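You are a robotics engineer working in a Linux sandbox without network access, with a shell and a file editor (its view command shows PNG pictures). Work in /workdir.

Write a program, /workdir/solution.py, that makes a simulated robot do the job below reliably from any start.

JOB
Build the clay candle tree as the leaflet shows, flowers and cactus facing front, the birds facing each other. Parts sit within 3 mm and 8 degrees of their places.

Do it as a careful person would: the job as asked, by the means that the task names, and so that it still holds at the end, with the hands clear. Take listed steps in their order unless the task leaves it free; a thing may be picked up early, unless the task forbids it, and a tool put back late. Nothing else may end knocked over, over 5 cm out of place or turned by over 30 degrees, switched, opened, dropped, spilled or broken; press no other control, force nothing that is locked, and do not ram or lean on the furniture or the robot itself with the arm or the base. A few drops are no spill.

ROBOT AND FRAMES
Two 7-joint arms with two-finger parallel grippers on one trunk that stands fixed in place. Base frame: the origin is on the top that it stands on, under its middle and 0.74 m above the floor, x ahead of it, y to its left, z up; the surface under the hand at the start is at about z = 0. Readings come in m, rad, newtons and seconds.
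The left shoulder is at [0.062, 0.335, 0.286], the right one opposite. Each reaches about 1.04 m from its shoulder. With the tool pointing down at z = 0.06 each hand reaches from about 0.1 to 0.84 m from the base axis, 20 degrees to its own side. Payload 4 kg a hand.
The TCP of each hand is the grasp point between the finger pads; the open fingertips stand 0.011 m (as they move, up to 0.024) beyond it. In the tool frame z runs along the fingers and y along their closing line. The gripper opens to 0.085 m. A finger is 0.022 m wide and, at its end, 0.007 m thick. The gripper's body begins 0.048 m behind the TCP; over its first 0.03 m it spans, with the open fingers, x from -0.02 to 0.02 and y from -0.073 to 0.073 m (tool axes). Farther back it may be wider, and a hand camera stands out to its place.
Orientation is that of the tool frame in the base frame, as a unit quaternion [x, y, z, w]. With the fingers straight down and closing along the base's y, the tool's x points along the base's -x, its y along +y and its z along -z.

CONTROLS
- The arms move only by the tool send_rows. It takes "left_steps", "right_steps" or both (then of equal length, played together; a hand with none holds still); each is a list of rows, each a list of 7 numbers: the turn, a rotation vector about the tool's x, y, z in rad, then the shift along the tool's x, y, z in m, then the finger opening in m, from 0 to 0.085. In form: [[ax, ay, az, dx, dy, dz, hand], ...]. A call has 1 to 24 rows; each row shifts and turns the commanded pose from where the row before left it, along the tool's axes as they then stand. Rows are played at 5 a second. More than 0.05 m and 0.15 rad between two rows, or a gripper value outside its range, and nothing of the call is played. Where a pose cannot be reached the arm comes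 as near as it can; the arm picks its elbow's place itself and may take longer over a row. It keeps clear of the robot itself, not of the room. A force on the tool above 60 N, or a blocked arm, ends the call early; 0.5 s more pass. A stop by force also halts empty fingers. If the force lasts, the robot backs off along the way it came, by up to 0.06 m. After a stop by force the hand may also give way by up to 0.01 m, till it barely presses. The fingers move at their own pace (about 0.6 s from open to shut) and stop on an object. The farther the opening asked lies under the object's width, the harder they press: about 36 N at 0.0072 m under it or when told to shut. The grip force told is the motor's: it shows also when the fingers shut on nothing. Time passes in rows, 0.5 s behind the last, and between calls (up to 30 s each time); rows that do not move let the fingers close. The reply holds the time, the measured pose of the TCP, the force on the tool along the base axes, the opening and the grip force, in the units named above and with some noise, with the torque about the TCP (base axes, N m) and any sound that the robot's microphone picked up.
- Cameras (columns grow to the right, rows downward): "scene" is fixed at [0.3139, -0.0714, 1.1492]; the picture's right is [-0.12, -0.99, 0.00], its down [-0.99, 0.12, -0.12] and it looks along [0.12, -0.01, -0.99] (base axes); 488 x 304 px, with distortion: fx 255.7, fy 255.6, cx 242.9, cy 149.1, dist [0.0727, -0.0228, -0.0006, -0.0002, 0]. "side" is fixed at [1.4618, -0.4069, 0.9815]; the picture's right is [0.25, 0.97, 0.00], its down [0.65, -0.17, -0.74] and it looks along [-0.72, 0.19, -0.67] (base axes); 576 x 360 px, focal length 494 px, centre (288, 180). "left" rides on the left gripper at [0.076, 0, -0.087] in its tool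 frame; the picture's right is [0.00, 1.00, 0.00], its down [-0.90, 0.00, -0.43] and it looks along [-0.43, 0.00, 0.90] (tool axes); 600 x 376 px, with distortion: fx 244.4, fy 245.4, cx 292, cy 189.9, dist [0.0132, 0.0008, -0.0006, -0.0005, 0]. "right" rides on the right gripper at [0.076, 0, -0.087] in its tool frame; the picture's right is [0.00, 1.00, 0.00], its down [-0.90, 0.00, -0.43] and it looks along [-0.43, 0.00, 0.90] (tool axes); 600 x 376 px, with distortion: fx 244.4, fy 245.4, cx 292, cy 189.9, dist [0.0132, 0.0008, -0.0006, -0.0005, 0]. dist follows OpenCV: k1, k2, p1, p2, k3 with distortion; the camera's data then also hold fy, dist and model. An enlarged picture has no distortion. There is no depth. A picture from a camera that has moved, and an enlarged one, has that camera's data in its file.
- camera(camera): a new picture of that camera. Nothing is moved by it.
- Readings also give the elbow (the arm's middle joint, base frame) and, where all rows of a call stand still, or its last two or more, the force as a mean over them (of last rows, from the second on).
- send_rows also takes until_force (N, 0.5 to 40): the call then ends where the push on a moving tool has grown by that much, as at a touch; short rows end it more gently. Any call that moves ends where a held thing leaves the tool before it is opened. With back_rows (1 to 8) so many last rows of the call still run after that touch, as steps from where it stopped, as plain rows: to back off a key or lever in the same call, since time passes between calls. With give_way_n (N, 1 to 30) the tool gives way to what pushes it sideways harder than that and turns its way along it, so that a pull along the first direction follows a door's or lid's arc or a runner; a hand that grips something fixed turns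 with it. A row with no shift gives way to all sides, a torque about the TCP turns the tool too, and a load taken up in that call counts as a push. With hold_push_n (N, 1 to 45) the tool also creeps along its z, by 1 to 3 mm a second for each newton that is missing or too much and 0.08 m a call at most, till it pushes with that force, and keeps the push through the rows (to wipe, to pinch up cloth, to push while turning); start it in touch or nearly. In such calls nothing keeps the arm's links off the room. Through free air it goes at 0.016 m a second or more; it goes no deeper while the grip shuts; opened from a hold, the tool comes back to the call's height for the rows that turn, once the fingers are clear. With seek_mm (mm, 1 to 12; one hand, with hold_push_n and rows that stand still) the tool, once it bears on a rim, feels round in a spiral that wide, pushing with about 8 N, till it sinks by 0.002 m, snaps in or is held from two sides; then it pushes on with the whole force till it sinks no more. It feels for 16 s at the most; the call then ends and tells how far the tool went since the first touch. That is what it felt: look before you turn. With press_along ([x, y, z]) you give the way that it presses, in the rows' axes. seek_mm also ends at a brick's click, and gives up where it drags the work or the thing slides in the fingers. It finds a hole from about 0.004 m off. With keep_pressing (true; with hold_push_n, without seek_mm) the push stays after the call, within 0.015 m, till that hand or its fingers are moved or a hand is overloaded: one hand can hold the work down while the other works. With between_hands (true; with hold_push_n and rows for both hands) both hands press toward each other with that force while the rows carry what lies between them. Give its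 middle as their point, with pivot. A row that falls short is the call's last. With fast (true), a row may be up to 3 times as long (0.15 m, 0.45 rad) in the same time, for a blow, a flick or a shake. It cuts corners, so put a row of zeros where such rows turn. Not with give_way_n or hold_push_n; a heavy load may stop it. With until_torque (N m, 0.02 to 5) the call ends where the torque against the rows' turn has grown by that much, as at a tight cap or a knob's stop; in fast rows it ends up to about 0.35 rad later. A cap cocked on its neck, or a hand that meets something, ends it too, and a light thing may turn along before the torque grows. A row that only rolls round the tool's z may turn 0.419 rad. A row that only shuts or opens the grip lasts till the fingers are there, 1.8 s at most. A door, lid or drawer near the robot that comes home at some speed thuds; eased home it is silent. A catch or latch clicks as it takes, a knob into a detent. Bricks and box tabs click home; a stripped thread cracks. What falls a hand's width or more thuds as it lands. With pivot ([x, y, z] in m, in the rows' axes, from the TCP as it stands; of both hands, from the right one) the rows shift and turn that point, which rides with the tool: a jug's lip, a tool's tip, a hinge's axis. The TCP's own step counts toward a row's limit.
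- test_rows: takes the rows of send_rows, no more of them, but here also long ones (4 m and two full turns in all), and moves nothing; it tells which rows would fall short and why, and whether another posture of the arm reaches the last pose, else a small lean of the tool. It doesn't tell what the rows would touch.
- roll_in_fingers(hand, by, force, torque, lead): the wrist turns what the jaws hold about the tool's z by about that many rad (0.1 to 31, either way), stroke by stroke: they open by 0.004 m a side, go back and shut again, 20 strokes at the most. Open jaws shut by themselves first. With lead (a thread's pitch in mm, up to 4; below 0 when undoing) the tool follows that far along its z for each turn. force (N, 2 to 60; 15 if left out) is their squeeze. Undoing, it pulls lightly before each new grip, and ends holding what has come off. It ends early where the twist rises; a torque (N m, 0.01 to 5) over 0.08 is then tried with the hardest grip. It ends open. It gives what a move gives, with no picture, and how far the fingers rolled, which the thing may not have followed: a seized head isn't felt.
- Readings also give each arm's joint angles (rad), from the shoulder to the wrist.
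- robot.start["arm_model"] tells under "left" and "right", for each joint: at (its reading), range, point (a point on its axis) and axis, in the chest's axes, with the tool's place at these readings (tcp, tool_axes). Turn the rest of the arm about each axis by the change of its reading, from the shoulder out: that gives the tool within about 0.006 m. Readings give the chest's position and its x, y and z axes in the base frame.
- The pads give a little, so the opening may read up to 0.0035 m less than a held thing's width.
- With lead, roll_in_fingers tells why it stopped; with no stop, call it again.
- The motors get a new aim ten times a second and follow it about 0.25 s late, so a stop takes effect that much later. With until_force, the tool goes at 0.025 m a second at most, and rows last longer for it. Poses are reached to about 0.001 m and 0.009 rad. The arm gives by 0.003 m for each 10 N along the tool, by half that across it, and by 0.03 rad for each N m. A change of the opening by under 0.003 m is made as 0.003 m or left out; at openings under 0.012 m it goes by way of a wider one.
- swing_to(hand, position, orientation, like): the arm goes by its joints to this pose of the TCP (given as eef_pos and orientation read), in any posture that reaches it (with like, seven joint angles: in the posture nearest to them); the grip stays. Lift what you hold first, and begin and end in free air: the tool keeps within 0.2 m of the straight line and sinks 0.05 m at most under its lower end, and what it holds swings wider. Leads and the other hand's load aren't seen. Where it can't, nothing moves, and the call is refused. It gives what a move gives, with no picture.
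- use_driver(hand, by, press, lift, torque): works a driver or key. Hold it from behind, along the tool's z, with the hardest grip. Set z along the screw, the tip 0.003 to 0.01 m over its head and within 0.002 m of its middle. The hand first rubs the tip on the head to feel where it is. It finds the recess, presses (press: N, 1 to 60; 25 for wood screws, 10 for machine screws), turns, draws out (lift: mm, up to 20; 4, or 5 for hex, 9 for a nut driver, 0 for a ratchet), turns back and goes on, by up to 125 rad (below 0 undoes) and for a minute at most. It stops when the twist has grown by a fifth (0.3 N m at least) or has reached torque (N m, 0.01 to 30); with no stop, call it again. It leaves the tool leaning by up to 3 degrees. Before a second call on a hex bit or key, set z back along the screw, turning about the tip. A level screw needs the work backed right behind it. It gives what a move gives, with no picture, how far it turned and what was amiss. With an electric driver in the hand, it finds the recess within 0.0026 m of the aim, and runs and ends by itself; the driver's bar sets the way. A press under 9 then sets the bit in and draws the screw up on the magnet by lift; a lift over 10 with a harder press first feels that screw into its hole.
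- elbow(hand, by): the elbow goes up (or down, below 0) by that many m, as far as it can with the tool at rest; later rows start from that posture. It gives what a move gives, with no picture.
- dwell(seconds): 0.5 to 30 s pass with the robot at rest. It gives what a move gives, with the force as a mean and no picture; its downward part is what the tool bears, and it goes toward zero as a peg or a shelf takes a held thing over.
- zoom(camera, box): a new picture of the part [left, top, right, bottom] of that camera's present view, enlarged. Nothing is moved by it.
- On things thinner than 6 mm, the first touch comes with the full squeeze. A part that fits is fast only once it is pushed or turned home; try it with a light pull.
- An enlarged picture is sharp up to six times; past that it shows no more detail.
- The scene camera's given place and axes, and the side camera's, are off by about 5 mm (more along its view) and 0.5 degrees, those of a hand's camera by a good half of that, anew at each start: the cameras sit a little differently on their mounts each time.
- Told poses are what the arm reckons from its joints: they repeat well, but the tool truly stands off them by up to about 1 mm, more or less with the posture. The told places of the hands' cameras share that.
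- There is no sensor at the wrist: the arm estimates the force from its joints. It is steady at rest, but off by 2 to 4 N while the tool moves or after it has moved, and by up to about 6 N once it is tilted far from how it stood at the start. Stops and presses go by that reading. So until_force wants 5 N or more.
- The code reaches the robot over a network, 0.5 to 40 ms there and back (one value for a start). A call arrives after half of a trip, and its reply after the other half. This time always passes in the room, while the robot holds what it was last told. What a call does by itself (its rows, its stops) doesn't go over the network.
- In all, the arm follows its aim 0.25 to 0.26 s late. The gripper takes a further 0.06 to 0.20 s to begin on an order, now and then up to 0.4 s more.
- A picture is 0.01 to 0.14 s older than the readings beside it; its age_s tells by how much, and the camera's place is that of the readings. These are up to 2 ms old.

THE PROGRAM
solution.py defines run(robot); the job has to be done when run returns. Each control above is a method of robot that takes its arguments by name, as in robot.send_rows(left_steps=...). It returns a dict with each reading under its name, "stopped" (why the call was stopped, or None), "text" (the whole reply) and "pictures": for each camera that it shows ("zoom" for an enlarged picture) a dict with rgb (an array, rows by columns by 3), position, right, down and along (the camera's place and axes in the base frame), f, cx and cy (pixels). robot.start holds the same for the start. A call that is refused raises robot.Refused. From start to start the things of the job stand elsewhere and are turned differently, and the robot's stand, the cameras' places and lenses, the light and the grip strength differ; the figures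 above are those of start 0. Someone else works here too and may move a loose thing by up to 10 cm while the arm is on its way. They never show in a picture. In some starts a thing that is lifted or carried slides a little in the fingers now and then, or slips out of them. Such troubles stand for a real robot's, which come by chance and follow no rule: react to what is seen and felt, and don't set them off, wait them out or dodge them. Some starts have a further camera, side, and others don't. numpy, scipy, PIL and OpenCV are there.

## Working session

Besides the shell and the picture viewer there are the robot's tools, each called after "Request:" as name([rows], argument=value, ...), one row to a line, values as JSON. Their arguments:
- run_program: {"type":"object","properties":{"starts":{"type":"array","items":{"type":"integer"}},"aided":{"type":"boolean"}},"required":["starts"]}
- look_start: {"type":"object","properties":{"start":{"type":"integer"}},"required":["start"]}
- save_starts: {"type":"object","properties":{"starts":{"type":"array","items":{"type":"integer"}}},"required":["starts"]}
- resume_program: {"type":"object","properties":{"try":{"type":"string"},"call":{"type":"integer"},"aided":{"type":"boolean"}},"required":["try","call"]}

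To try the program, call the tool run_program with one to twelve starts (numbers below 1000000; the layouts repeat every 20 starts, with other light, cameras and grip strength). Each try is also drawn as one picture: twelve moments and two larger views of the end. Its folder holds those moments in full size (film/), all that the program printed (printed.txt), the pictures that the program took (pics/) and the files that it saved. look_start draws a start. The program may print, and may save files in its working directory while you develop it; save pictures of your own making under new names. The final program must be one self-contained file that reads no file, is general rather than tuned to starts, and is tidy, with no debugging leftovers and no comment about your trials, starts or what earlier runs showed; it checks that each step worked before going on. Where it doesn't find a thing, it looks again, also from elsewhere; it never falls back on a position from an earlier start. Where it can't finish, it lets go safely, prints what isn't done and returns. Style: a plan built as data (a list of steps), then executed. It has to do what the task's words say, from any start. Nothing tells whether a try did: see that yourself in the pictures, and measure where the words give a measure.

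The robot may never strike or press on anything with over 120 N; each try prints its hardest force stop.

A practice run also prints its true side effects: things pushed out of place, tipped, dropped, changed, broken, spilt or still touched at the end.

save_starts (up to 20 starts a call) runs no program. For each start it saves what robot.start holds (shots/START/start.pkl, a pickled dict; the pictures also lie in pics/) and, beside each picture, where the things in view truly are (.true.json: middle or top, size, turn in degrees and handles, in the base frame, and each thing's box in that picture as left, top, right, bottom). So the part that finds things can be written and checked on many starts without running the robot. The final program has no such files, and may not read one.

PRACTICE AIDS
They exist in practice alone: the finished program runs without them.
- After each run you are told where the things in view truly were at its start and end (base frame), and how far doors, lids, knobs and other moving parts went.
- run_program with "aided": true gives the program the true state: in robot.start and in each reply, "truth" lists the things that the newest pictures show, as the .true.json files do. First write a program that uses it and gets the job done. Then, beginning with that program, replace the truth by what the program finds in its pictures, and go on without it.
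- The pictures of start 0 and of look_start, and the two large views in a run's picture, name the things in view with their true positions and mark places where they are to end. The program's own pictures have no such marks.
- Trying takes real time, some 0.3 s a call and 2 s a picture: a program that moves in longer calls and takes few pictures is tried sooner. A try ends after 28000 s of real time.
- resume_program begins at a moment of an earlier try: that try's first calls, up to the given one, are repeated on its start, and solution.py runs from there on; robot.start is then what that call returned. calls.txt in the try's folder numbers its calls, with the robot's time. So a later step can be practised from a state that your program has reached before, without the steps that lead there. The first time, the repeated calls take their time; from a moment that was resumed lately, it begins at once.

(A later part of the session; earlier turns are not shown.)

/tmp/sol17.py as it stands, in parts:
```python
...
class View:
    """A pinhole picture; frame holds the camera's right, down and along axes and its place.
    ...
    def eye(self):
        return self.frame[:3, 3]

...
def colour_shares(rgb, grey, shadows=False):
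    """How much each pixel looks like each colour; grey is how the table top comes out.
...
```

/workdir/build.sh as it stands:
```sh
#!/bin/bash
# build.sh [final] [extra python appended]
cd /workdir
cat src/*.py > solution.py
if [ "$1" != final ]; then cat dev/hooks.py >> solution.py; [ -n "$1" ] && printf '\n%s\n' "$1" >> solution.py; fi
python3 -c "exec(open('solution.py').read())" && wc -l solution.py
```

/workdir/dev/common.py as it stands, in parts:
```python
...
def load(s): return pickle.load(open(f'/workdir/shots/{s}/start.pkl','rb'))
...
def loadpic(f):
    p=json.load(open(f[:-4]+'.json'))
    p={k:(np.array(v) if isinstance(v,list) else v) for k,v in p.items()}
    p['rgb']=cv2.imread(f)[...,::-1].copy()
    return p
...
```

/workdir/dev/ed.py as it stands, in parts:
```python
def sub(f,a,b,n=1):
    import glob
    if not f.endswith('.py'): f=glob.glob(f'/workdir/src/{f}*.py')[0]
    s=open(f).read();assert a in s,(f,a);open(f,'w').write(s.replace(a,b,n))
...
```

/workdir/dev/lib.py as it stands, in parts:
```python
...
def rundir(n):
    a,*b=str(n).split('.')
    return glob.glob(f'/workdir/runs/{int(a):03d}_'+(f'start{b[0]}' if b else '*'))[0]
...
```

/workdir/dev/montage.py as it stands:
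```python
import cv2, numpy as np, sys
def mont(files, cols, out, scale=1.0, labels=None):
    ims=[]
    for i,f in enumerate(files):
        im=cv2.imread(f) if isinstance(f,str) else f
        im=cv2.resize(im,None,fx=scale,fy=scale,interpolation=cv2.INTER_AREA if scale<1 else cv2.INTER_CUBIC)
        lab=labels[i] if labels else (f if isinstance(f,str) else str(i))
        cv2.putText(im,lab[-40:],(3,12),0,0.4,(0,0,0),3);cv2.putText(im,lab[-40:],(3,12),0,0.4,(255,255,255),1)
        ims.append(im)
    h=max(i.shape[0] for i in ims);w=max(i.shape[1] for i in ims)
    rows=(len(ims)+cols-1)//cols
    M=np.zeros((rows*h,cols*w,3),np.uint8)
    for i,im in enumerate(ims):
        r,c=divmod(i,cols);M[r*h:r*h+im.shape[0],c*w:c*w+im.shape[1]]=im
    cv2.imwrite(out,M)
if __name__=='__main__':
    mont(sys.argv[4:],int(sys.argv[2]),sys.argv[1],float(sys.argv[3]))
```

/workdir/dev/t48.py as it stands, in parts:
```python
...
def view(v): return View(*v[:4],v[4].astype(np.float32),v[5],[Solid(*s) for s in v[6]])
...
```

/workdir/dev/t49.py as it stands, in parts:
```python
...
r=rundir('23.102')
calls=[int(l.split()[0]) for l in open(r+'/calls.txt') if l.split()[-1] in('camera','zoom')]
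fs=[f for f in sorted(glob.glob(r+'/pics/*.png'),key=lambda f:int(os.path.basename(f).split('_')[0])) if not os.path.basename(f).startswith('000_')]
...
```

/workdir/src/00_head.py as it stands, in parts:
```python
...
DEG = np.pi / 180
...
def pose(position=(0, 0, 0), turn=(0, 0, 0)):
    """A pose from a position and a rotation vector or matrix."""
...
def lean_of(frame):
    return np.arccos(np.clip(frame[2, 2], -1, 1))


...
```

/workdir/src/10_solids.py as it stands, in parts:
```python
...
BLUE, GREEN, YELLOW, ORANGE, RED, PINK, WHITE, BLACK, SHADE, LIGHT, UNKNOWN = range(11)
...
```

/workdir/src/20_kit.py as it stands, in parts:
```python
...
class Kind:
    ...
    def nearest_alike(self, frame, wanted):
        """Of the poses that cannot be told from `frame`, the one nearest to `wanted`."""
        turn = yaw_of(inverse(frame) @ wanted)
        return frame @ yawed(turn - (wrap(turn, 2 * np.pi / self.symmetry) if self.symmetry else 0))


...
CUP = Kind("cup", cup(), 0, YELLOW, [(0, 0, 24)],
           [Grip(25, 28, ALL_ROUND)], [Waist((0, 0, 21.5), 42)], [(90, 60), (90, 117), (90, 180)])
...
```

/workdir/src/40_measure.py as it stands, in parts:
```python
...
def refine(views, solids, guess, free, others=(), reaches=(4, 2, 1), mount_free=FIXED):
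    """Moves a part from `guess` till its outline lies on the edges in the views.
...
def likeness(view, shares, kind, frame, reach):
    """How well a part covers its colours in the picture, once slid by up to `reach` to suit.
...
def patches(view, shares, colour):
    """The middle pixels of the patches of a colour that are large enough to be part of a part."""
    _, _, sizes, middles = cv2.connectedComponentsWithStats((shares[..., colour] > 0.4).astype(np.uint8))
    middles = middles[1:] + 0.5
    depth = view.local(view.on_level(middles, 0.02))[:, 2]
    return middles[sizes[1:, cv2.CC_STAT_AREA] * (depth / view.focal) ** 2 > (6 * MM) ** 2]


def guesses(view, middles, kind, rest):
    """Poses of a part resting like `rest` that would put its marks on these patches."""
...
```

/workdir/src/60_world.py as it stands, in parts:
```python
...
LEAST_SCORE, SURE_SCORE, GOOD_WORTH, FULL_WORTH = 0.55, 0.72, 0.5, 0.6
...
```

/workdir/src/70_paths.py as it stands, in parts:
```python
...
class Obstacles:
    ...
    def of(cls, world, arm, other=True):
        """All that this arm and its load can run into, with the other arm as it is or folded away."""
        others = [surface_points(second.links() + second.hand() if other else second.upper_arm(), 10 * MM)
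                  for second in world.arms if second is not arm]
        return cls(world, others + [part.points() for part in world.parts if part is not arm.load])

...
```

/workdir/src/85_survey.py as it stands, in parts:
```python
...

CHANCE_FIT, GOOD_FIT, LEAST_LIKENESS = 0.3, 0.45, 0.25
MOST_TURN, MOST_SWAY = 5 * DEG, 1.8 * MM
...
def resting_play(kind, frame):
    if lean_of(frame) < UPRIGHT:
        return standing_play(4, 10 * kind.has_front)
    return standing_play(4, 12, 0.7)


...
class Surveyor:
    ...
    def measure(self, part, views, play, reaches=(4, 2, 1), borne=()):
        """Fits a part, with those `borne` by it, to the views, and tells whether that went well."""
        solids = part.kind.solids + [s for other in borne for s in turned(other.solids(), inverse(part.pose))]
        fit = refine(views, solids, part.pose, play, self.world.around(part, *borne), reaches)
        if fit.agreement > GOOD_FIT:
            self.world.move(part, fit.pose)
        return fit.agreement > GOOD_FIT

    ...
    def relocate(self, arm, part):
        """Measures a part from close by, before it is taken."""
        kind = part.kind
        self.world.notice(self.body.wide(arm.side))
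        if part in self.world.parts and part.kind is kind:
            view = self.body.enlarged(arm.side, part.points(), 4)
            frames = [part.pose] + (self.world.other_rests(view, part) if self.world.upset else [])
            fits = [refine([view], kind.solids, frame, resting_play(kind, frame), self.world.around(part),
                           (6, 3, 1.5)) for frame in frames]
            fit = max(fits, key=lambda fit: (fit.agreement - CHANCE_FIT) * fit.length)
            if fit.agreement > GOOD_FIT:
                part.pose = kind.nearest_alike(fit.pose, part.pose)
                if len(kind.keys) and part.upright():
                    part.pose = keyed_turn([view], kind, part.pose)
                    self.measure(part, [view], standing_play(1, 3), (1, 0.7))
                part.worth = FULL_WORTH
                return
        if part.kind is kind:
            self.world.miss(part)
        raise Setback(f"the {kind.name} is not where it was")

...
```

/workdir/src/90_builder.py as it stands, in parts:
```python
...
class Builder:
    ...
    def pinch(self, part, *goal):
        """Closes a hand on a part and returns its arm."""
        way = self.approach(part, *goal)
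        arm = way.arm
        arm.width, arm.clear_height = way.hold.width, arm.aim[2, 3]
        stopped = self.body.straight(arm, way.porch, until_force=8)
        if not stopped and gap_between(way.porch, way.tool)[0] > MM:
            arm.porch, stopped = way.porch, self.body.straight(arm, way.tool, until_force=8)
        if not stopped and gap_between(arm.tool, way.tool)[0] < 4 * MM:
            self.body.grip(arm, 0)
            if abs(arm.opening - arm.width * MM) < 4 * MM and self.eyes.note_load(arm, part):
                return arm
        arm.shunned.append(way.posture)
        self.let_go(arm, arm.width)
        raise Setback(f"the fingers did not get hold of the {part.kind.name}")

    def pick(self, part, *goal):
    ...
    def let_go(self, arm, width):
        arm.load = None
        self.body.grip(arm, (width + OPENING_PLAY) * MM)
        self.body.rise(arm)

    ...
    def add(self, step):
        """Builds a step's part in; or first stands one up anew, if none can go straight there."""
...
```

View /tmp/a.png

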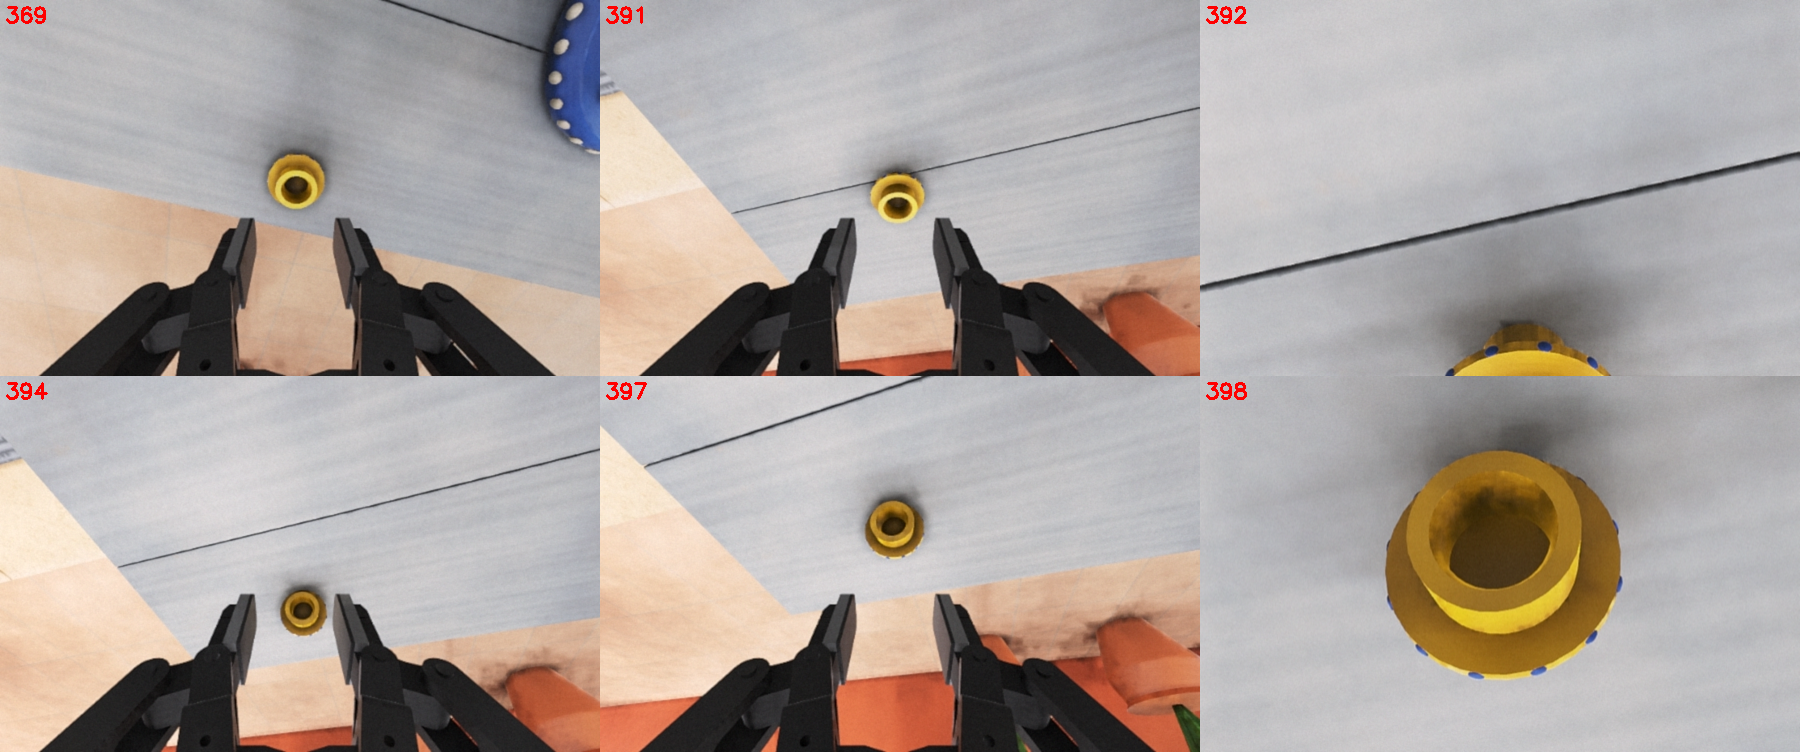

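```bash
cd /workdir && cat dev/hooks.py; cat dev/resume.py; ls src dev | tr '\n' ' '; grep -n "upset" src/*.py; ls -d runs/*/log.txt | wc -l; grep -h -i "refine\|fit" runs/020_start99/log.txt | head -12
```

```text
# ================= development instrumentation (not part of the final program)
import time as _time, pickle as _pickle, traceback as _tb
_FITS = []
_ST = {"n": 0, "t": 0.0, "pics": 0, "truth": None}
_T0 = _time.process_time()


def _f(x, d=1):
    return np.array2string(np.round(np.asarray(x, float), d), separator=",", suppress_small=True, max_line_width=300).replace(" ", "")


def _log(*a):
    line = f"{_ST['n']:4d} {_ST['t']:6.1f} " + " ".join(str(x) for x in a)
    with open("log.txt", "a") as f:
        f.write(line + "\n")


def _d(a, b):
    c = inverse(a) @ b
    return _f(c[:3, 3] / MM) + _f(turn_vector(c) / DEG)


def _events(old, new):
    if len(old) != len(new) or [t["name"] for t in old] != [t["name"] for t in new]:
        return
    loads = [a.load.middle() for a in _ST.get("arms", []) if a.load]
    for a, b in zip(old, new):
        d = np.linalg.norm(np.subtract(a["centre"], b["centre"]))
        if (d > 0.004 or abs(a["tilt"] - b["tilt"]) > 5) and not any(np.linalg.norm(m - a["centre"]) < 0.012 for m in loads):
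            _log("EVENT", a["name"], _f(np.multiply(a["centre"], 1000), 0), "->", _f(np.multiply(b["centre"], 1000), 0), "yaw", a["yaw"], b["yaw"], "tilt", b["tilt"])


def _true(part):
    pts = part.kind.points
    mid = apply(part.pose, (pts.min(0) + pts.max(0)) / 2 * (part.kind is BIRD, 0, 0) + UP * _HEIGHT.get(part.kind, part.kind.height) / 2)
    t = min(_ST["truth"] or [{"centre": (9, 9, 9)}], key=lambda t: np.linalg.norm(t["centre"] - mid))
    if np.linalg.norm(t["centre"] - mid) > 0.015:
        return "-"
    sym = part.kind.symmetry
    return _f((t["centre"] - mid) / MM) + (" yaw %.1f" % wrap(t["yaw"] - yaw_of(part.pose) / DEG, 360 / sym) if sym else "") + f" tilt {t['tilt']}"


_HEIGHT = {}


class _Proxy:
    def __init__(self, robot):
        self._r, self.start, self.Refused, self.replies = robot, robot.start, robot.Refused, []

    def __getattr__(self, name):
        def call(**kw):
            try:
                r = getattr(self._r, name)(**kw)
            except self.Refused as e:
                _log("REFUSED", name, str(e)[:200])
                self.replies.append((name, kw, str(e)))
                raise
            _ST["n"] += 1
            _ST["t"] = r.get("t", _ST["t"])
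            if r.get("truth"):
                _events(_ST["truth"] or [], r["truth"])
                _ST["truth"] = r["truth"]
            self.replies.append((name, kw, {k: v for k, v in r.items() if k != "pictures"}))
            if r.get("stopped"):
                _log("STOPPED", name, r["stopped"])
            return r
        return call


def _wrap(cls, name, after=None, before=None):
    old = getattr(cls, name)

    def new(self, *a, **k):
        keep = before(self, *a, **k) if before else None
        out = old(self, *a, **k)
        if after:
            after(self, keep, out, *a, **k)
        return out
    setattr(cls, name, new)


def _overlay(view, solids, others, name):
    im = np.ascontiguousarray(view.rgb[..., ::-1].astype(np.uint8))
    e = outline(view, solids, others)
    if e:
        im[:] = (255 * (im / 255.0) ** 0.6).astype(np.uint8)
        px = view.project(e.points)
        sc = view.focal / np.median(view.local(e.points)[:, 2]) * MM
        off, plain = find_edges(view, e, px, max(2, int(sc)), int(2.5 + 0.4 * sc))
        for (x, y), o, p in zip(px.astype(int), off, plain):
            im[max(y, 0), max(x, 0)] = (0, 255, 255) if p > 0.3 and abs(o) < np.hypot(1, 0.5 * sc) else (0, 0, 255) if p > 0.3 else (255, 0, 0)
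    cv2.imwrite(name, im, [cv2.IMWRITE_JPEG_QUALITY, 92])


_refine = refine


def refine(views, solids, guess, free, others=(), reaches=(4, 2, 1), mount_free=np.zeros((0, 6)), **k):
    fit = _refine(views, solids, guess, free, others, reaches, mount_free, **k)
    name = next((kind.name for kind in KIT if kind.solids[0] is solids[0]), "?")
    _log("  fit", name, len(views), "agree %.2f" % fit.agreement, "moved", _d(guess, fit.pose),
         "at", _f(fit.pose[:3, 3] / MM), "yaw %.1f lean %.1f" % (yaw_of(fit.pose) / DEG, lean_of(fit.pose) / DEG),
         *(["mount", _d(np.eye(4), fit.mount)] if len(mount_free) else []))
    _FITS.append((_ST["n"], name, [(v.frame, v.focal, v.centre, v.size, v.grey, [tuple(s) for s in v.robot], getattr(v, "call", None)) for v in views], [tuple(s) for s in solids], guess, free, [tuple(s) for s in others], reaches, fit.pose, fit.agreement))
    if views:
        _overlay(views[-1].moved(fit.mount), turned(solids, fit.pose), others, _ST.get("dir", "") + f"ov_{_ST['n']:04d}_{name.replace(' ', '_')}.jpg")
    return fit


_wrap(Body, "straight", lambda s, k, out, arm, tool, *a, **kw: _log("  straight", arm.side[0], "%.1f" % (k / MM), "err", _f((arm.tool - tool)[:3, 3] / MM), _f(turn_vector(arm.tool @ inverse(tool)) / DEG), "F", _f(arm.force), kw or ""),
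      lambda s, arm, tool, *a, **kw: gap_between(arm.tool, tool)[0])
_wrap(Arm, "read", lambda s, k, out, reply: setattr(s, "force", reply[s.side + "_contact_force"]))
_wrap(Body, "view_of", lambda s, k, out, *a: setattr(out, "call", _ST["n"]))
_wrap(Body, "grip", lambda s, k, out, arm, o: _log("  grip", arm.side[0], o, "->", arm.opening, "drift", _d(k, arm.tool)), lambda s, arm, o: arm.tool)
_wrap(Body, "swing", lambda s, k, out, arm, goal: _log("  swing", arm.side[0], _f(goal, 2), "off %.2f" % np.abs(goal - arm.joints).max(), _f(arm.tool[:3, 3] / MM, 0)))
def _desc(p):
    return f"{p.kind.name.replace(' ', '_')}{_f(p.pose[:2, 3] / MM, 0).replace('.', '')}{p.worth:.2f}" + ("L" if lean_of(p.pose) > 0.3 else "")


def _noticed(s, k, out, *a, **kw):
    old = {p: (kind, at, d) for p, kind, at, d in k}
    news = ["-" + d for p, (_, _, d) in old.items() if p not in s.parts]
    news += [("~" if p in old else "+") + _desc(p) for p in s.parts if p not in old or old[p][0] is not p.kind or np.linalg.norm(old[p][1] - p.pose[:3, 3]) > 0.012]
    if news:
        _log("  notice", *news)


_wrap(World, "notice", _noticed, lambda s, *a, **kw: [(p, p.kind, p.pose[:3, 3].copy(), _desc(p)) for p in s.parts])
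_wrap(Surveyor, "get_ready", lambda s, k, out: _log("READY", len(s.world.parts), *sorted(map(_desc, s.world.parts))))
_wrap(World, "find_furniture", lambda s, k, out, *a: _log("  furniture", _f(s.table[:2, 3] / MM, 0), "%.0f" % (yaw_of(s.table) / DEG), _f(s.leaflet[:2, 3] / MM, 0), "%.0f" % (yaw_of(s.leaflet) / DEG)))
_wrap(Builder, "add", before=lambda s, step: _log("STEP", step.name, "cpu %.0f" % (_time.process_time() - _T0)))
_wrap(Builder, "make_room", before=lambda s, part, f, *k: _log("NOTE make_room", _desc(part), len(k)))
_wrap(Builder, "adjust", before=lambda s, step: _log("NOTE adjust", step.name))
_wrap(Builder, "put_down", before=lambda s, arm, *g: _log("NOTE put_down", arm.load.kind.name, len(g)))
_wrap(Surveyor, "review", before=lambda s: (lambda d: d and _log("NOTE review", *(d if len(d) < 3 else [len(d)])))([p.step.name for p in s.world.built.values() if p.state == DOUBTFUL]))
_wrap(Surveyor, "judge", lambda s, k, out, part, view: _log("  judge", part.step.name, part.state, _d(part.kind.nearest_alike(s.world.seat(part.step), part.pose), part.pose), "sway %.1f" % (gap_between(part.pose, s.world.straightening(part) @ part.pose)[0] / MM), "true", _true(part)))
_wrap(Surveyor, "bough_yields", lambda s, k, out, arm: out and _log("NOTE bough yields"))
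_wrap(World, "miss", before=lambda s, part: _log("NOTE miss", _desc(part)))
_wrap(Surveyor, "calibrate", lambda s, k, out, arm: _log("CALIBRATED", arm.side, _d(k, arm.mount), _f(arm.mount[:3, 3] / MM)), lambda s, arm: arm.mount)
_wrap(Surveyor, "check_load", lambda s, k, out, arm, *a: _log("  in hand", _f(arm.in_hand[:3, 3] / MM), "change", _d(k, arm.in_hand), "true", _true(arm.load), "foot", _true(s.world.built["foot"]), "alike %.2f" % _ST["alike"]), lambda s, arm, *a: arm.in_hand)
_wrap(Builder, "place", lambda s, k, out, arm, step, *a: _log("PLACED", step.name, "true", _true(s.world.built[step.name]), "base", _true(s.world.built[step.base])))
_wrap(Builder, "lower", lambda s, k, out, arm, probe: _log("  lowered", out, probe, "height %.1f" % (apply(inverse(s.world.seat(arm.load.step)), arm.load.pose[:3, 3])[2] / MM)))
_slide_between = slide_between


def slide_between(*a):
    out = _slide_between(*a)
    _ST["alike"] = out[1]
    return out


_wrap(Body, "__init__", lambda s, *a: _ST.update(arms=s.arms))
_init = Setback.__init__


def _setback(self, *a):
    _log("SETBACK", *a)
    _init(self, *a)


Setback.__init__ = _setback
_run = run


def _attempt(self, action, *arguments):
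    def guarded(*a):
        try:
            action(*a)
        except ValueError:
            _log("SETBACK ValueError", _tb.format_exc())
            raise
    return _attempt0(self, guarded, *arguments)


_attempt0, Builder.attempt = Builder.attempt, _attempt


def run(robot):
    proxy = _Proxy(robot)
    try:
        _run(proxy)
    except Exception:
        _log(_tb.format_exc())
        print(_tb.format_exc()[-1500:])
    else:
        print(" " * 3000)
    _log("END cpu %.0f" % (_time.process_time() - _T0))
    _pickle.dump(_FITS, open("fits.pkl", "wb"))
    _pickle.dump(proxy.replies, open("replies.pkl", "wb"))
    _pickle.dump({k: v for k, v in robot.start.items() if k != "pictures"}, open("start.pkl", "wb"))


def _dump_state(body):
    w = body.world
    parts = list(w.parts) + [p for p in w.missed if p not in w.parts]
    def num(p): return None if p is None else parts.index(p) if p in parts else None
    def view(v): return (v.frame, v.focal, v.centre, v.size, v.rgb.astype(np.uint8), v.grey, [tuple(s) for s in v.robot])
    arms = []
    for a in body.arms:
        d = dict(a.__dict__); d["load"] = num(a.load)
        d["as_taken"] = a.as_taken and a.load and (view(a.as_taken[0]), *a.as_taken[1:])
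        arms.append(d)
    return dict(parts=[(p.kind.name, p.pose, p.worth, num(p.base), p.step and p.step.name, p.state) for p in parts], n=len(w.parts),
                built={k: num(p) for k, p in w.built.items()}, missed=[num(p) for p in w.missed], arms=arms,
                world={k: getattr(w, k) for k in ("table", "leaflet", "upset", "tree_astray", "unexplored")},
                lenses={k: (v.frame, v.focal, v.centre, v.size, v.grey) for k, v in body.lenses.items()})


def _load_state(body, s):
    kinds, steps, w = {k.name: k for k in KIT}, {t.name: t for t in PLAN}, body.world
    parts = [Part(kinds[k], f, worth) for k, f, worth, *_ in s["parts"]]
    for p, (_, _, _, base, step, state) in zip(parts, s["parts"]):
        p.base, p.step, p.state = None if base is None else parts[base], steps.get(step), state
    w.parts, w.built, w.missed = parts[:s["n"]], {k: parts[n] for k, n in s["built"].items()}, [parts[n] for n in s["missed"]]
    w.__dict__.update(s["world"])
    for a, d in zip(body.arms, s["arms"]):
        a.__dict__.update(d)
        a.shunned, a.looks = list(a.shunned), list(a.looks)
        a.load = None if d["load"] is None else parts[d["load"]]
        if d["as_taken"]:
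            (fr, fo, c, sz, rgb, g, rob), *rest = d["as_taken"]
            a.as_taken = (View(fr, fo, c, sz, rgb.astype(np.float32), g, [Solid(*q) for q in rob]), *rest)
    for k, (fr, fo, c, sz, g) in s["lenses"].items():
        body.lenses[k] = View(fr, fo, c, sz, None, g)


_wrap(Body, "__init__", lambda s, *a: _ST.update(body=s))
_wrap(Setback, "__init__", lambda s, *a: _pickle.dump(_dump_state(_ST["body"]), open(f"state_{_ST['n']}.pkl", "wb")))
_wrap(Builder, "put_down", before=lambda s, *a: _pickle.dump(_dump_state(_ST["body"]), open(f"state_{_ST['n']}_put.pkl", "wb")))
"""resume.py run n: writes solution.py that goes on from state_n of a run"""
from lib import *
import base64,zlib,subprocess
run,n=sys.argv[1:3]
st=start_of(run)
for p in st['pictures'].values(): p['rgb']=p['rgb']*0
blob=base64.b85encode(zlib.compress(pickle.dumps((st,pickle.load(open(rundir(run)+f'/state_{n}.pkl','rb')))))).decode()
subprocess.run(['/workdir/build.sh'])
open('/workdir/solution.py','a').write(f'''
import base64 as _b, zlib as _z
_START, _STATE = _pickle.loads(_z.decompress(_b.b85decode({blob!r})))
_binit = Builder.__init__
def _resumed(self, robot):
    robot.start = _START
    _binit(self, robot)
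    _load_state(self.body, _STATE)
    _ST["n"] = {int(n.split('_')[0])}
Builder.__init__ = _resumed
Surveyor.get_ready = lambda self: None
''')
dev: a.py acc.py acc2.py b.pkl bundle.py common.py drop.py e1.py e2.py e3.py e4.py e5.py ed.py ends.py ends2.py ends3.py final_v1.txt final_v2.txt gr.py grip2.py hooks.py ikfit.py layouts.pkl lib.py lint.py m1.png m2.png m3.png montage.py o1.txt o2.txt ov_003_006.png ov_003_007.png ov_003_008.png ov_003_010.png ov_003_011.png ov_003_012.png ov_003_014.png ov_003_015.png ov_003_016.png ov_003_019.png ov_003_020.png ov_003_021.png ov_004_008.png ov_004_013.png ov_004_018.png ov_004_023.png ov_004_028.png ov_004_033.png ov_004_038.png ov_004_043.png ov_004_048.png ov_004_055.png ov_004_060.png ov_004_064.png ov_004_069.png ov_004_074.png ov_004_079.png ov_004_084.png ov_004_089.png ov_004_093.png ov_004_098.png ov_004_102.png ov_004_107.png ov_006_039.png ov_006_044.png pics.py ref.png replay.py res.sh resume.py right.py rt.py shapes_fit.py shapes_t.py sim.py slides.py st.py state.py sum.py t1.py t10.py t11.py t12.py t13.py t14.py t14s.py t15.py t16.py t17.py t18.py t19.py t2.py t20.py t21.py t22.py t23.py t24.py t25.py t26.py t27.py t28.py t29.py t3.py t30.py t31.py t32.py t33.py t34.py t35.py t36.py t37.py t38.py t39.py t4.py t40.py t41.py t42.py t43.py t44.py t45.py t46.py t47.py t48.py t49.py t5.py t6.py t7.py t8.py t9.py top.py tr.py x_base.py  src: 00_head.py 10_solids.py 20_kit.py 30_view.py 40_measure.py 50_arm.py 60_world.py 70_paths.py 80_body.py 85_survey.py 90_builder.py src/60_world.py:45:        self.upset = False  # whether parts may have fallen over
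src/60_world.py:247:                     for rest in [np.eye(4)] + kind.falls * self.upset
src/80_body.py:44:                part, arm.load, self.world.upset = arm.load, None, True
src/85_survey.py:59:                self.world.upset = True
src/85_survey.py:165:            frames = [part.pose] + (self.world.other_rests(view, part) if self.world.upset else [])
src/85_survey.py:249:                self.world.upset = True
81
  27   40.2   fit ? 3 agree 0.75 moved [0.,0.,0.][0.,0.,0.] at [0.,0.,0.] yaw 0.0 lean 0.0 mount [-3.7,4.2,-4.6][0.1,-0.2,-0.2]
  27   40.2   fit foot 3 agree 0.15 moved [-1.7,-3.7,-0.2][0.1,-0.1,-1.] at [279.4,-154.3,-0.2] yaw -1.0 lean 0.2 mount [-2.3,1.5,-0.7][0.8,0.9,-0.4]
  27   40.2   fit foot 3 agree 0.25 moved [0.8,-4.6,0.1][0.1,-0.,3.7] at [276.8,-158.1,0.1] yaw -39.3 lean 0.1 mount [-0.5,0.4,-0.1][0.2,0.2,-0.1]
  44   63.2   fit ? 3 agree 0.67 moved [0.,0.,0.][0.,0.,0.] at [0.,0.,0.] yaw 0.0 lean 0.0 mount [-3.5,4.4,-6.1][0.4,-0.2,-0.1]
  44   63.2   fit foot 3 agree 0.71 moved [-2.7,5.,0.6][0.,-0.2,-0.5] at [276.4,-161.6,0.6] yaw -0.5 lean 0.2 mount [-0.9,-1.3,1.4][-0.8,0.3,-0.2]
  44   63.2   fit foot 3 agree 0.85 moved [0.1,-0.2,0.4][0.1,-0.,1.4] at [276.2,-161.6,0.4] yaw -129.1 lean 0.1 mount [-0.7,-1.1,2.][-0.7,0.3,-0.2]
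  64   92.6   fit ? 3 agree 0.78 moved [0.,0.,0.][0.,0.,0.] at [0.,0.,0.] yaw 0.0 lean 0.0 mount [-3.5,1.6,1.8][0.9,-0.1,0.]
  64   92.6   fit foot 3 agree 0.83 moved [0.6,0.,0.3][0.1,0.2,-0.2] at [275.8,-162.1,0.3] yaw -129.3 lean 0.2 mount [-1.,-2.1,1.2][-1.2,0.3,-0.4]
  64   92.6   fit foot 3 agree 0.84 moved [0.,-0.,0.2][0.1,0.2,-0.1] at [275.8,-162.1,0.2] yaw -129.4 lean 0.2 mount [-1.,-2.1,1.1][-1.3,0.3,-0.4]
  68  106.5   fit cactus 1 agree 0.98 moved [0.2,-1.4,0.3][0.,-0.,-4.3] at [256.2,162.5,0.3] yaw 130.7 lean 0.0
  72  112.9   fit cactus 1 agree 0.89 moved [-0.1,0.1,0.3][0.,0.,0.4] at [256.2,162.3,0.6] yaw 131.0 lean 0.0
  82  127.5   fit cactus 1 agree 0.97 moved [0.1,-0.5,0.4][-0.1,0.,1.7] at [256.8,121.9,0.4] yaw 97.3 lean 0.1
```

```bash
cd /workdir && cat > dev/t50.py <<'E'
"""agreement of the close fits before a part is taken, by kind, upright first guesses only"""
import glob,pickle,numpy as np,collections
A=collections.defaultdict(list)
for f in sorted(glob.glob('/workdir/runs/*/fits.pkl')):
    if int(f.split('/')[-2][:3])<13: continue
    try: fits=pickle.load(open(f,'rb'))
    except Exception as e: continue
    seen=set()
    for n,name,views,solids,guess,free,others,reaches,p,ag in fits:
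        if tuple(reaches)==(6,3,1.5) and n not in seen:
            seen.add(n)
            if guess[2,2]>0.9: A[name].append((ag,f.split('/')[-2],n))
for k,v in A.items():
    a=np.array([x[0] for x in v]);print(k,len(a),np.percentile(a,[1,5,25,50]).round(2),[(round(x[0],2),x[1][:3]+'.'+x[1].split('start')[1],x[2]) for x in sorted(v)[:3]])
E
./py dev/t50.py; cat dev/lib.py | head -60
```

```text
cactus 78 [0.77 0.97 0.99 0.99] [(np.float64(0.19), '020.81', 52), (np.float64(0.94), '018.3', 546), (np.float64(0.96), '017.68', 51)]
pineapple 131 [0.69 0.75 0.82 0.86] [(np.float64(0.67), '020.89', 88), (np.float64(0.68), '020.89', 75), (np.float64(0.7), '017.64', 133)]
long bough 70 [0.07 0.9  0.92 0.94] [(np.float64(0.0), '014.25', 123), (np.float64(0.1), '013.5', 117), (np.float64(0.28), '019.27', 109)]
yellow flower 121 [0.81 0.86 0.92 0.96] [(np.float64(0.15), '017.61', 227), (np.float64(0.8), '014.33', 149), (np.float64(0.82), '019.23', 580)]
pink flower 131 [0.12 0.88 0.93 0.97] [(np.float64(0.07), '017.66', 297), (np.float64(0.1), '020.81', 228), (np.float64(0.15), '016.43', 214)]
tall bead 75 [0.57 0.78 0.84 0.88] [(np.float64(0.04), '016.59', 260), (np.float64(0.75), '014.22', 247), (np.float64(0.76), '024.102', 279)]
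short bough 57 [0.54 0.97 0.99 0.99] [(np.float64(0.04), '013.0', 260), (np.float64(0.93), '018.3', 648), (np.float64(0.97), '019.24', 497)]
short bead 61 [0.62 0.68 0.75 0.8 ] [(np.float64(0.61), '022.84', 343), (np.float64(0.62), '014.39', 336), (np.float64(0.67), '014.20', 280)]
bird 109 [0.9  0.92 0.96 0.97] [(np.float64(0.9), '014.25', 361), (np.float64(0.9), '014.22', 319), (np.float64(0.9), '020.92', 404)]
cup 173 [0.56 0.89 0.92 0.93] [(np.float64(0.0), '016.45', 437), (np.float64(0.54), '016.45', 427), (np.float64(0.57), '016.45', 419)]
candle 129 [0.1  0.88 0.96 0.99] [(np.float64(0.05), '014.26', 465), (np.float64(0.08), '018.7', 496), (np.float64(0.17), '018.7', 491)]
import glob,sys
sys.path.insert(0,'/workdir/dev')
from common import loadpic,load,truth
from montage import mont
for _f in sorted(glob.glob('/workdir/src/*.py')):
    exec(compile(open(_f).read(),_f,'exec'),globals())
NM={'clay tree foot':'foot','clay cactus':'cactus','clay pineapple':'pineapple','yellow clay flower':'yellow flower','pink clay flower':'pink flower','clay bird':'bird','candle cup':'cup','red candle':'candle'}
KN={k.name:k for k in KIT}
def edge_overlay(im,view,solids,col=(0,255,255),scale=1):
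    v=View(view.frame,view.focal*scale,view.centre*scale,view.size*scale)
    d,w=render(v,solids)
    e=(w!=np.roll(w,1,0))|(w!=np.roll(w,1,1))
    im[e]=col
    return im

import pickle,os,re,time
def rundir(n):
    a,*b=str(n).split('.')
    return glob.glob(f'/workdir/runs/{int(a):03d}_'+(f'start{b[0]}' if b else '*'))[0]
def start_of(n):
    r=rundir(n)
    st=pickle.load(open(r+'/start.pkl','rb')) if os.path.exists(r+'/start.pkl') else dict(load(int(r.split('start')[-1])))
    st['pictures']={os.path.basename(f)[4:-4]:loadpic(f) for f in glob.glob(r+'/pics/000_*.png')}
    return st
def calls_of(n):
    """yields (call number, name, kw, reply with pictures)"""
    r=rundir(n);files=[f for f in sorted(glob.glob(r+'/pics/*.png'),key=lambda f:int(os.path.basename(f).split('_')[0])) if not os.path.basename(f).startswith('000_')];i=0;c=0
    for name,kw,rep in pickle.load(open(r+'/replies.pkl','rb')):
        if isinstance(rep,str): yield c,name,kw,rep;continue
        c+=1
        if name in('camera','zoom'):
            f=files[i];i+=1;rep['file']=f
        yield c,name,kw,rep
class Fake:
    class Refused(Exception): pass
    def __init__(s,n): s.start=start_of(n)
def replay(n,upto=10**9):
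    """yields (call, body, camera, is_zoom, picture loader)"""
    b=Body(Fake(n))
    for cam in('scene','left','right'): b.world.find_furniture(b.wide(cam,b.robot.start['pictures'][cam]))
    for c,name,kw,rep in calls_of(n):
        if c>upto: break
        if isinstance(rep,str): continue
        if 'left_eef_pos' in rep:
            for a in b.arms: a.read(rep)
        if 'file' in rep and rep['file'] is not None: yield c,b,kw['camera'],name=='zoom',(lambda f=rep['file']:loadpic(f))
def hooks():
    os.makedirs('/tmp/ov',exist_ok=True)
    for f in glob.glob('/tmp/ov/*'): os.remove(f)
    exec(open('/workdir/dev/hooks.py').read().replace('with open("log.txt", "a") as f:\n        f.write(line + "\\n")','print(line)'),globals())
    _ST['dir']='/tmp/ov/'
def fits_of(n):
    """the fits of a run with their views rebuilt; and the tool poses per call"""
    files={};reps={}
    for c,name,kw,rep in calls_of(n):
        if isinstance(rep,str): continue
        reps[c]=(name,kw,rep)
        if 'file' in rep: files[c]=rep['file']
    def mk(v):
        frame,focal,centre,size,grey,robot,call=v
```

```bash
cd /workdir/dev && cat > t51.py <<'E'
"""upright and fallen fits of the tipped cup in 30.129"""
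from lib import *
r=rundir('30.129')
calls=[int(l.split()[0]) for l in open(r+'/calls.txt') if l.split()[-1] in('camera','zoom')]
fs=[f for f in sorted(glob.glob(r+'/pics/*.png'),key=lambda f:int(os.path.basename(f).split('_')[0])) if not os.path.basename(f).startswith('000_')]
F=dict(zip(calls,fs))
for c in (398,403,408,413,418,423,428):
    wide=View.of(loadpic(F[c-1]));view=View.of(loadpic(F[c]));view.grey=np.median(view.rgb[:, :60],(0,1))
    shares=colour_shares(view.rgb,view.grey);middles=patches(view,shares,YELLOW)
    out=[]
    for rest in [np.eye(4)]+CUP.falls:
        m=max([likeness(view,shares,CUP,f,0.006) for f in guesses(view,middles,CUP,rest)],key=lambda m:m.score)
        fit=refine([view],CUP.solids,m.pose,resting_play(CUP,m.pose),(),(6,3,1.5))
        out.append('lean %3.0f like %.2f agree %.2f len %4.0f'%(lean_of(rest)/DEG,m.score,fit.agreement,fit.length))
    print(c,' | '.join(out),fit.pose[:2,3].round(3))
E
../py t51.py
```

```text
398 lean   0 like 0.88 agree 0.36 len 1366 | lean  60 like 0.91 agree 0.83 len 1391 | lean 117 like 0.92 agree 0.97 len  898 | lean 180 like 0.85 agree 0.62 len  875 [ 0.804 -0.463]
403 lean   0 like 0.89 agree 0.35 len 1382 | lean  60 like 0.91 agree 0.83 len 1405 | lean 117 like 0.93 agree 0.97 len  908 | lean 180 like 0.86 agree 0.63 len  885 [ 0.805 -0.463]
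408 lean   0 like 0.76 agree 0.24 len 1388 | lean  60 like 0.86 agree 0.82 len 1356 | lean 117 like 0.84 agree 0.55 len  984 | lean 180 like 0.81 agree 0.27 len  902 [ 0.808 -0.465]
413 lean   0 like 0.77 agree 0.23 len 1386 | lean  60 like 0.87 agree 0.82 len 1353 | lean 117 like 0.85 agree 0.54 len  980 | lean 180 like 0.82 agree 0.27 len  900 [ 0.808 -0.465]
418 lean   0 like 0.89 agree 0.38 len 1379 | lean  60 like 0.91 agree 0.83 len 1404 | lean 117 like 0.93 agree 0.97 len  902 | lean 180 like 0.86 agree 0.61 len  885 [ 0.804 -0.463]
423 lean   0 like 0.88 agree 0.37 len 1381 | lean  60 like 0.90 agree 0.82 len 1402 | lean 117 like 0.92 agree 0.96 len  906 | lean 180 like 0.85 agree 0.62 len  885 [ 0.805 -0.463]
428 lean   0 like 0.67 agree 0.34 len 1298 | lean  60 like 0.84 agree 0.82 len 1184 | lean 117 like 0.80 agree 0.45 len  907 | lean 180 like 0.76 agree 0.36 len  815 [ 0.806 -0.466]
```

```bash
cd /workdir && cat dev/ed.py && cat > /tmp/p.py <<'E'
import sys;sys.path.insert(0,'/workdir/dev'); from ed import *
sub('85','CHANCE_FIT, GOOD_FIT, LEAST_LIKENESS = 0.3, 0.45, 0.25','CHANCE_FIT, GOOD_FIT, PLAIN_FIT, LEAST_LIKENESS = 0.3, 0.45, 0.6, 0.25')
sub('85','''        """Measures a part from close by, before it is taken."""
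''','''        """Measures a part from close by, before it is taken. If it fits poorly, it may have fallen."""
''')
sub('85','''            if fit.agreement > GOOD_FIT:
                part.pose = kind.nearest_alike(fit.pose, part.pose)''','''            if fit.agreement > (GOOD_FIT if self.world.upset else PLAIN_FIT):
                part.pose = kind.nearest_alike(fit.pose, part.pose)''')
sub('85','''                part.worth = FULL_WORTH
                return
''','''                part.worth = FULL_WORTH
                return
            self.world.upset = True
''')
sub('90','''        arm.shunned.append(way.posture)
        self.let_go(arm, arm.width)
''','''        arm.shunned.append(way.posture)
        self.world.upset = True
        self.let_go(arm, arm.width)
''')
E
./py /tmp/p.py; tail -c 200 src/20_kit.py | cat -A | tail -3; head -3 src/30_view.py | cat -A; head -3 src/40_measure.py | cat -A; tail -2 src/30_view.py | cat -A; ./build.sh
```

```text
def sub(f,a,b,n=1):
    import glob
    if not f.endswith('.py'): f=glob.glob(f'/workdir/src/{f}*.py')[0]
    s=open(f).read();assert a in s,(f,a);open(f,'w').write(s.replace(a,b,n))
def between(f,a,b,new):
    import glob
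    if not f.endswith('.py'): f=glob.glob(f'/workdir/src/{f}*.py')[0]
    s=open(f).read();i=s.index(a);j=s.index(b,i+1) if b else len(s);open(f,'w').write(s[:i]+new+s[j:])
LEAFLET_FACE = pose(turn=(LEAFLET_SLOPE, 0, 0))$
LEAFLET = (turned(box(UNKNOWN, (0, 153, -4), (218, 160, 11)), LEAFLET_FACE)$
           + box(UNKNOWN, (0, 145, 100), (200, 40, 100)))$
$
# ---------------------------------------------------------------- pictures$
$
$
$
# ---------------------------------------------------------------- measuring$
    plain = ramp(contrast[rows, best], 0.1, 0.45) * ramp(sharpness[rows, best], 0.04, 0.14)$
    return (peak * steps[around]).sum(1) / peak.sum(1), plain$
2633 solution.py
```

Request:
run_program(starts=[129], aided=true)

```text
start 129: the program ran to its end; ended at 732 s after 493 calls; force stops 0; side effects: none; picture: runs/031_start129/film.png
truly, at the start (base frame, m): clay tree foot middle [0.396, -0.221, 0.103], turned 51.0 degrees; long bough middle [0.455, -0.091, 0.028], turned 134.0 degrees; tall bead middle [0.312, -0.421, 0.021], turned -28.0 degrees; short bough middle [0.731, -0.4, 0.025], turned 137.0 degrees; short bead middle [0.546, -0.095, 0.011], turned -18.0 degrees; clay cactus middle [0.281, -0.054, 0.029], turned 14.0 degrees; clay pineapple middle [0.199, 0.147, 0.027], turned -5.0 degrees; clay pineapple middle [0.071, -0.111, 0.027], turned 135.0 degrees; yellow clay flower middle [0.53, -0.329, 0.025], turned -167.0 degrees; yellow clay flower middle [0.159, -0.109, 0.025], turned 130.0 degrees; pink clay flower middle [0.529, -0.42, 0.025], turned 149.0 degrees; pink clay flower middle [0.22, 0.013, 0.025], turned -176.0 degrees; clay bird middle [0.627, -0.408, 0.023], turned 161.0 degrees; clay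 bird middle [0.126, 0.018, 0.023], turned 120.0 degrees; candle cup middle [0.659, -0.259, 0.018], turned 177.0 degrees; candle cup middle [0.265, -0.158, 0.018], turned 22.0 degrees
truly, at the end (base frame, m): clay tree foot middle [0.396, -0.221, 0.103], turned 51.0 degrees; long bough middle [0.397, -0.221, 0.104], turned 51.0 degrees; tall bead middle [0.396, -0.221, 0.123], turned 51.0 degrees; short bough middle [0.396, -0.221, 0.169], turned -129.0 degrees; short bead middle [0.396, -0.221, 0.181], turned -39.0 degrees; clay cactus middle [0.443, -0.259, 0.052], turned 52.0 degrees; clay pineapple middle [0.457, -0.215, 0.05], turned -51.0 degrees; clay pineapple middle [0.403, -0.281, 0.05], turned 81.0 degrees; yellow clay flower middle [0.432, -0.177, 0.122], turned -129.0 degrees; yellow clay flower middle [0.362, -0.264, 0.122], turned -133.0 degrees; pink clay flower middle [0.461, -0.142, 0.128], turned -129.0 degrees; pink clay flower middle [0.332, -0.3, 0.128], turned 53.0 degrees; clay bird middle [0.349, -0.279, 0.203], turned 51.0 degrees; clay bird middle [0.443, -0.162, 0.203], turned -129.0 degrees; candle cup middle [0.492, -0.103, 0.138], turned -159.0 degrees; candle cup middle [0.396, -0.221, 0.21], turned 59.0 degrees
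```

```bash
cd /workdir && cat runs/031_start129/printed.txt | grep -v '^\s*$' | tail; grep -E "SETBACK|EVENT|NOTE|END" runs/031_start129/log.txt | tail -20; grep -n -A14 "STEP right cup" runs/031_start129/log.txt | cut -c1-200; ls runs/031_start129 | grep -v '^ov_'; git -C /workdir status 2>/dev/null | head -3; grep -n "PLAIN_FIT\|upset" src/*.py
```

```text
the candle tree is built
 485  717.3 NOTE review 19
 493  731.6 END cpu 199
489: 396  592.3 STEP right cup cpu 162
490- 396  592.3   grip r 0.041 -> 0.0413 drift [0.,0.,0.][0.,0.,0.]
491- 397  597.4   swing r [-0.35,1.01,0.,0.87,-0.15,1.15,-2.21] off 0.05 [722.,-528.,107.]
492- 397  597.4   grip r 0.041 -> 0.0413 drift [0.,0.,0.][0.,0.,0.]
493- 399  597.4   fit cup 1 agree 0.94 moved [0.6,0.1,0.2][0.,-0.,0.] at [725.2,-526.2,0.2] yaw -0.0 lean 0.0
494- 399  597.4   grip r 0.041 -> 0.0413 drift [0.,0.,0.][0.,0.,0.]
495- 400  598.5   straight r 1.0 err [0.4,-0.2,-0.1] [0.,0.1,0.] F [-1.,-0.1,-1.2] 
496- 401  601.2   straight r 55.9 err [-0.5,0.6,-0.7] [0.,0.1,0.] F [-1.,0.2,0.1] {'until_force': 8}
497- 402  602.2   grip r 0 -> 0.0281 drift [0.3,-1.,-1.3][0.,0.,0.]
498- 403  602.2   fit cup 1 agree 0.91 moved [-0.1,-0.3,0.3][0.,0.,0.] at [725.1,-526.5,0.5] yaw -0.0 lean 0.0
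499- 404  603.6   straight r 55.5 err [-0.4,0.6,-0.7] [0.1,0.1,0.] F [-1.6,0.4,-1.6] 
500- 405  608.2   swing r [-0.25,-0.02,0.,2.18,-0.19,1.05,-1.13] off 0.03 [300.,-338.,227.]
501- 406  608.2   in hand [6.2,-0.1,50.4] change [0.2,0.1,-0.][0.1,-0.2,-0.] true - foot [-1.3,-1.8,0.9] yaw 0.9 tilt 0 alike 0.60
502- 407  608.2   fit foot 1 agree 0.78 moved [-0.2,-1.3,0.][-0.,-0.,0.9] at [398.3,-220.1,0.] yaw 51.0 lean 0.0
503- 407  608.2   fit long bough 1 agree 0.88 moved [0.,-0.1,0.2][0.1,0.5,-0.6] at [398.2,-220.1,76.2] yaw -129.4 lean 0.5
calls.txt
film
film.png
fits.pkl
log.txt
pics
printed.txt
replies.pkl
solution.py
start.pkl
src/60_world.py:45:        self.upset = False  # whether parts may have fallen over
src/60_world.py:247:                     for rest in [np.eye(4)] + kind.falls * self.upset
src/80_body.py:44:                part, arm.load, self.world.upset = arm.load, None, True
src/85_survey.py:5:CHANCE_FIT, GOOD_FIT, PLAIN_FIT, LEAST_LIKENESS = 0.3, 0.45, 0.6, 0.25
src/85_survey.py:59:                self.world.upset = True
src/85_survey.py:165:            frames = [part.pose] + (self.world.other_rests(view, part) if self.world.upset else [])
src/85_survey.py:169:            if fit.agreement > (GOOD_FIT if self.world.upset else PLAIN_FIT):
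src/85_survey.py:176:            self.world.upset = True
src/85_survey.py:250:                self.world.upset = True
src/90_builder.py:81:        self.world.upset = True
```

```bash
cd /workdir && cat dev/replay.py | head -40; echo ------; cat dev/state.py | head -30; echo ------; cat dev/res.sh; grep -E "CALIBRATED|furniture|READY" runs/031_start129/log.txt | tail -5 | cut -c1-700
```

```text
"""replay.py solution run.start : reruns a recorded try offline and dumps the state at each setback"""
import sys,os,pickle,glob
sys.path.insert(0,'/workdir/dev')
import lib
src=open(sys.argv[1]).read()+open('/workdir/dev/state.py').read()
n=sys.argv[2];R=lib.rundir(n);os.makedirs('/tmp/rp'+n,exist_ok=True);os.chdir('/tmp/rp'+n);open('log.txt','w').close()
G={};exec(compile(src,'sol','exec'),G);G['_overlay']=lambda *a:None
class Done(BaseException): pass
class Robot:
    class Refused(Exception): pass
    def __init__(s): s.start=lib.start_of(n);s.it=lib.calls_of(n)
    def __getattr__(s,name):
        def call(**kw):
            try: c,nm,k,rep=next(s.it)
            except StopIteration: raise Done
            if nm!=name: print('diverged',c,nm,name);raise Done
            if isinstance(rep,str): raise s.Refused(rep)
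            if 'file' in rep: rep['pictures']={'zoom' if name=='zoom' else kw['camera']:lib.loadpic(rep['file'])}
            return rep
        return call
B={}
G['_wrap'](G['Body'],'__init__',lambda s,*a:B.update(b=s))
old=G['Setback'].__init__
def sb(self,*a):
    f=f"{R}/state_{G['_ST']['n']}.pkl"
    if not os.path.exists(f): pickle.dump(G['_dump_state'](B['b']),open(f,'wb'))
    old(self,*a)
G['Setback'].__init__=sb
try: G['_run'](G['_Proxy'](Robot()))
except Done: pass
print(n,G['_ST']['n'],sorted(os.path.basename(f) for f in glob.glob(R+'/state_*')))
------

def _dump_state(body):
    w = body.world
    parts = list(w.parts) + [p for p in w.missed if p not in w.parts]
    def num(p): return None if p is None else parts.index(p) if p in parts else None
    def view(v): return (v.frame, v.focal, v.centre, v.size, v.rgb.astype(np.uint8), v.grey, [tuple(s) for s in v.robot])
    arms = []
    for a in body.arms:
        d = dict(a.__dict__); d["load"] = num(a.load)
        d["as_taken"] = a.as_taken and a.load and (view(a.as_taken[0]), *a.as_taken[1:])
        arms.append(d)
    return dict(parts=[(p.kind.name, p.pose, p.worth, num(p.base), p.step and p.step.name, p.state) for p in parts], n=len(w.parts),
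                built={k: num(p) for k, p in w.built.items()}, missed=[num(p) for p in w.missed], arms=arms,
                world={k: getattr(w, k) for k in ("table", "leaflet", "upset", "tree_astray", "unexplored")},
                lenses={k: (v.frame, v.focal, v.centre, v.size, v.grey) for k, v in body.lenses.items()})


def _load_state(body, s):
    kinds, steps, w = {k.name: k for k in KIT}, {t.name: t for t in PLAN}, body.world
    parts = [Part(kinds[k], f, worth) for k, f, worth, *_ in s["parts"]]
    for p, (_, _, _, base, step, state) in zip(parts, s["parts"]):
        p.base, p.step, p.state = None if base is None else parts[base], steps.get(step), state
    w.parts, w.built, w.missed = parts[:s["n"]], {k: parts[n] for k, n in s["built"].items()}, [parts[n] for n in s["missed"]]
    w.__dict__.update(s["world"])
    for a, d in zip(body.arms, s["arms"]):
        a.__dict__.update(d)
        a.shunned, a.looks = list(a.shunned), list(a.looks)
        a.load = None if d["load"] is None else parts[d["load"]]
        if d["as_taken"]:
            (fr, fo, c, sz, rgb, g, rob), *rest = d["as_taken"]
------
#!/bin/bash
for d in /workdir/runs/0$1_start*; do echo "== ${d##*start}: $(grep -E "RESULT|Error" $d/log.txt | sed 's/clay //g;s/RESULT //' | awk '{$2="";print}' | sed 's/ | lying:$//;s/  / /' | tr '\n' ';')"; done
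  26   42.7   furniture [263.,-292.] 136 [433.,-636.] 134
  31   51.1   furniture [260.,-294.] 135 [433.,-637.] 134
  36   56.7   furniture [263.,-292.] 136 [433.,-636.] 134
  39   56.7 CALIBRATED right [-2.1,-1.7,2.6][-0.3,-0.2,-0.1] [76.6,-0.9,-83.6]
  39   56.7 READY 18 bird[123,12]0.60 bird[627,-410]0.60 cactus[280,-54]0.60 candle[587,-548]0.60 candle[60,53]0.60 candle[90,-71]0.60 cup[268,-160]0.60 cup[665,-260]0.60 foot[397,-220]1.00 long_bough[459,-92]0.60 pineapple[200,148]0.60 pineapple[68,-118]0.60 pink_flower[220,7]0.60 pink_flower[532,-418]0.60 short_bead[552,-86]0.52 tall_bead[311,-423]0.60 yellow_flower[161,-112]0.60 yellow_flower[532,-334]0.60
```

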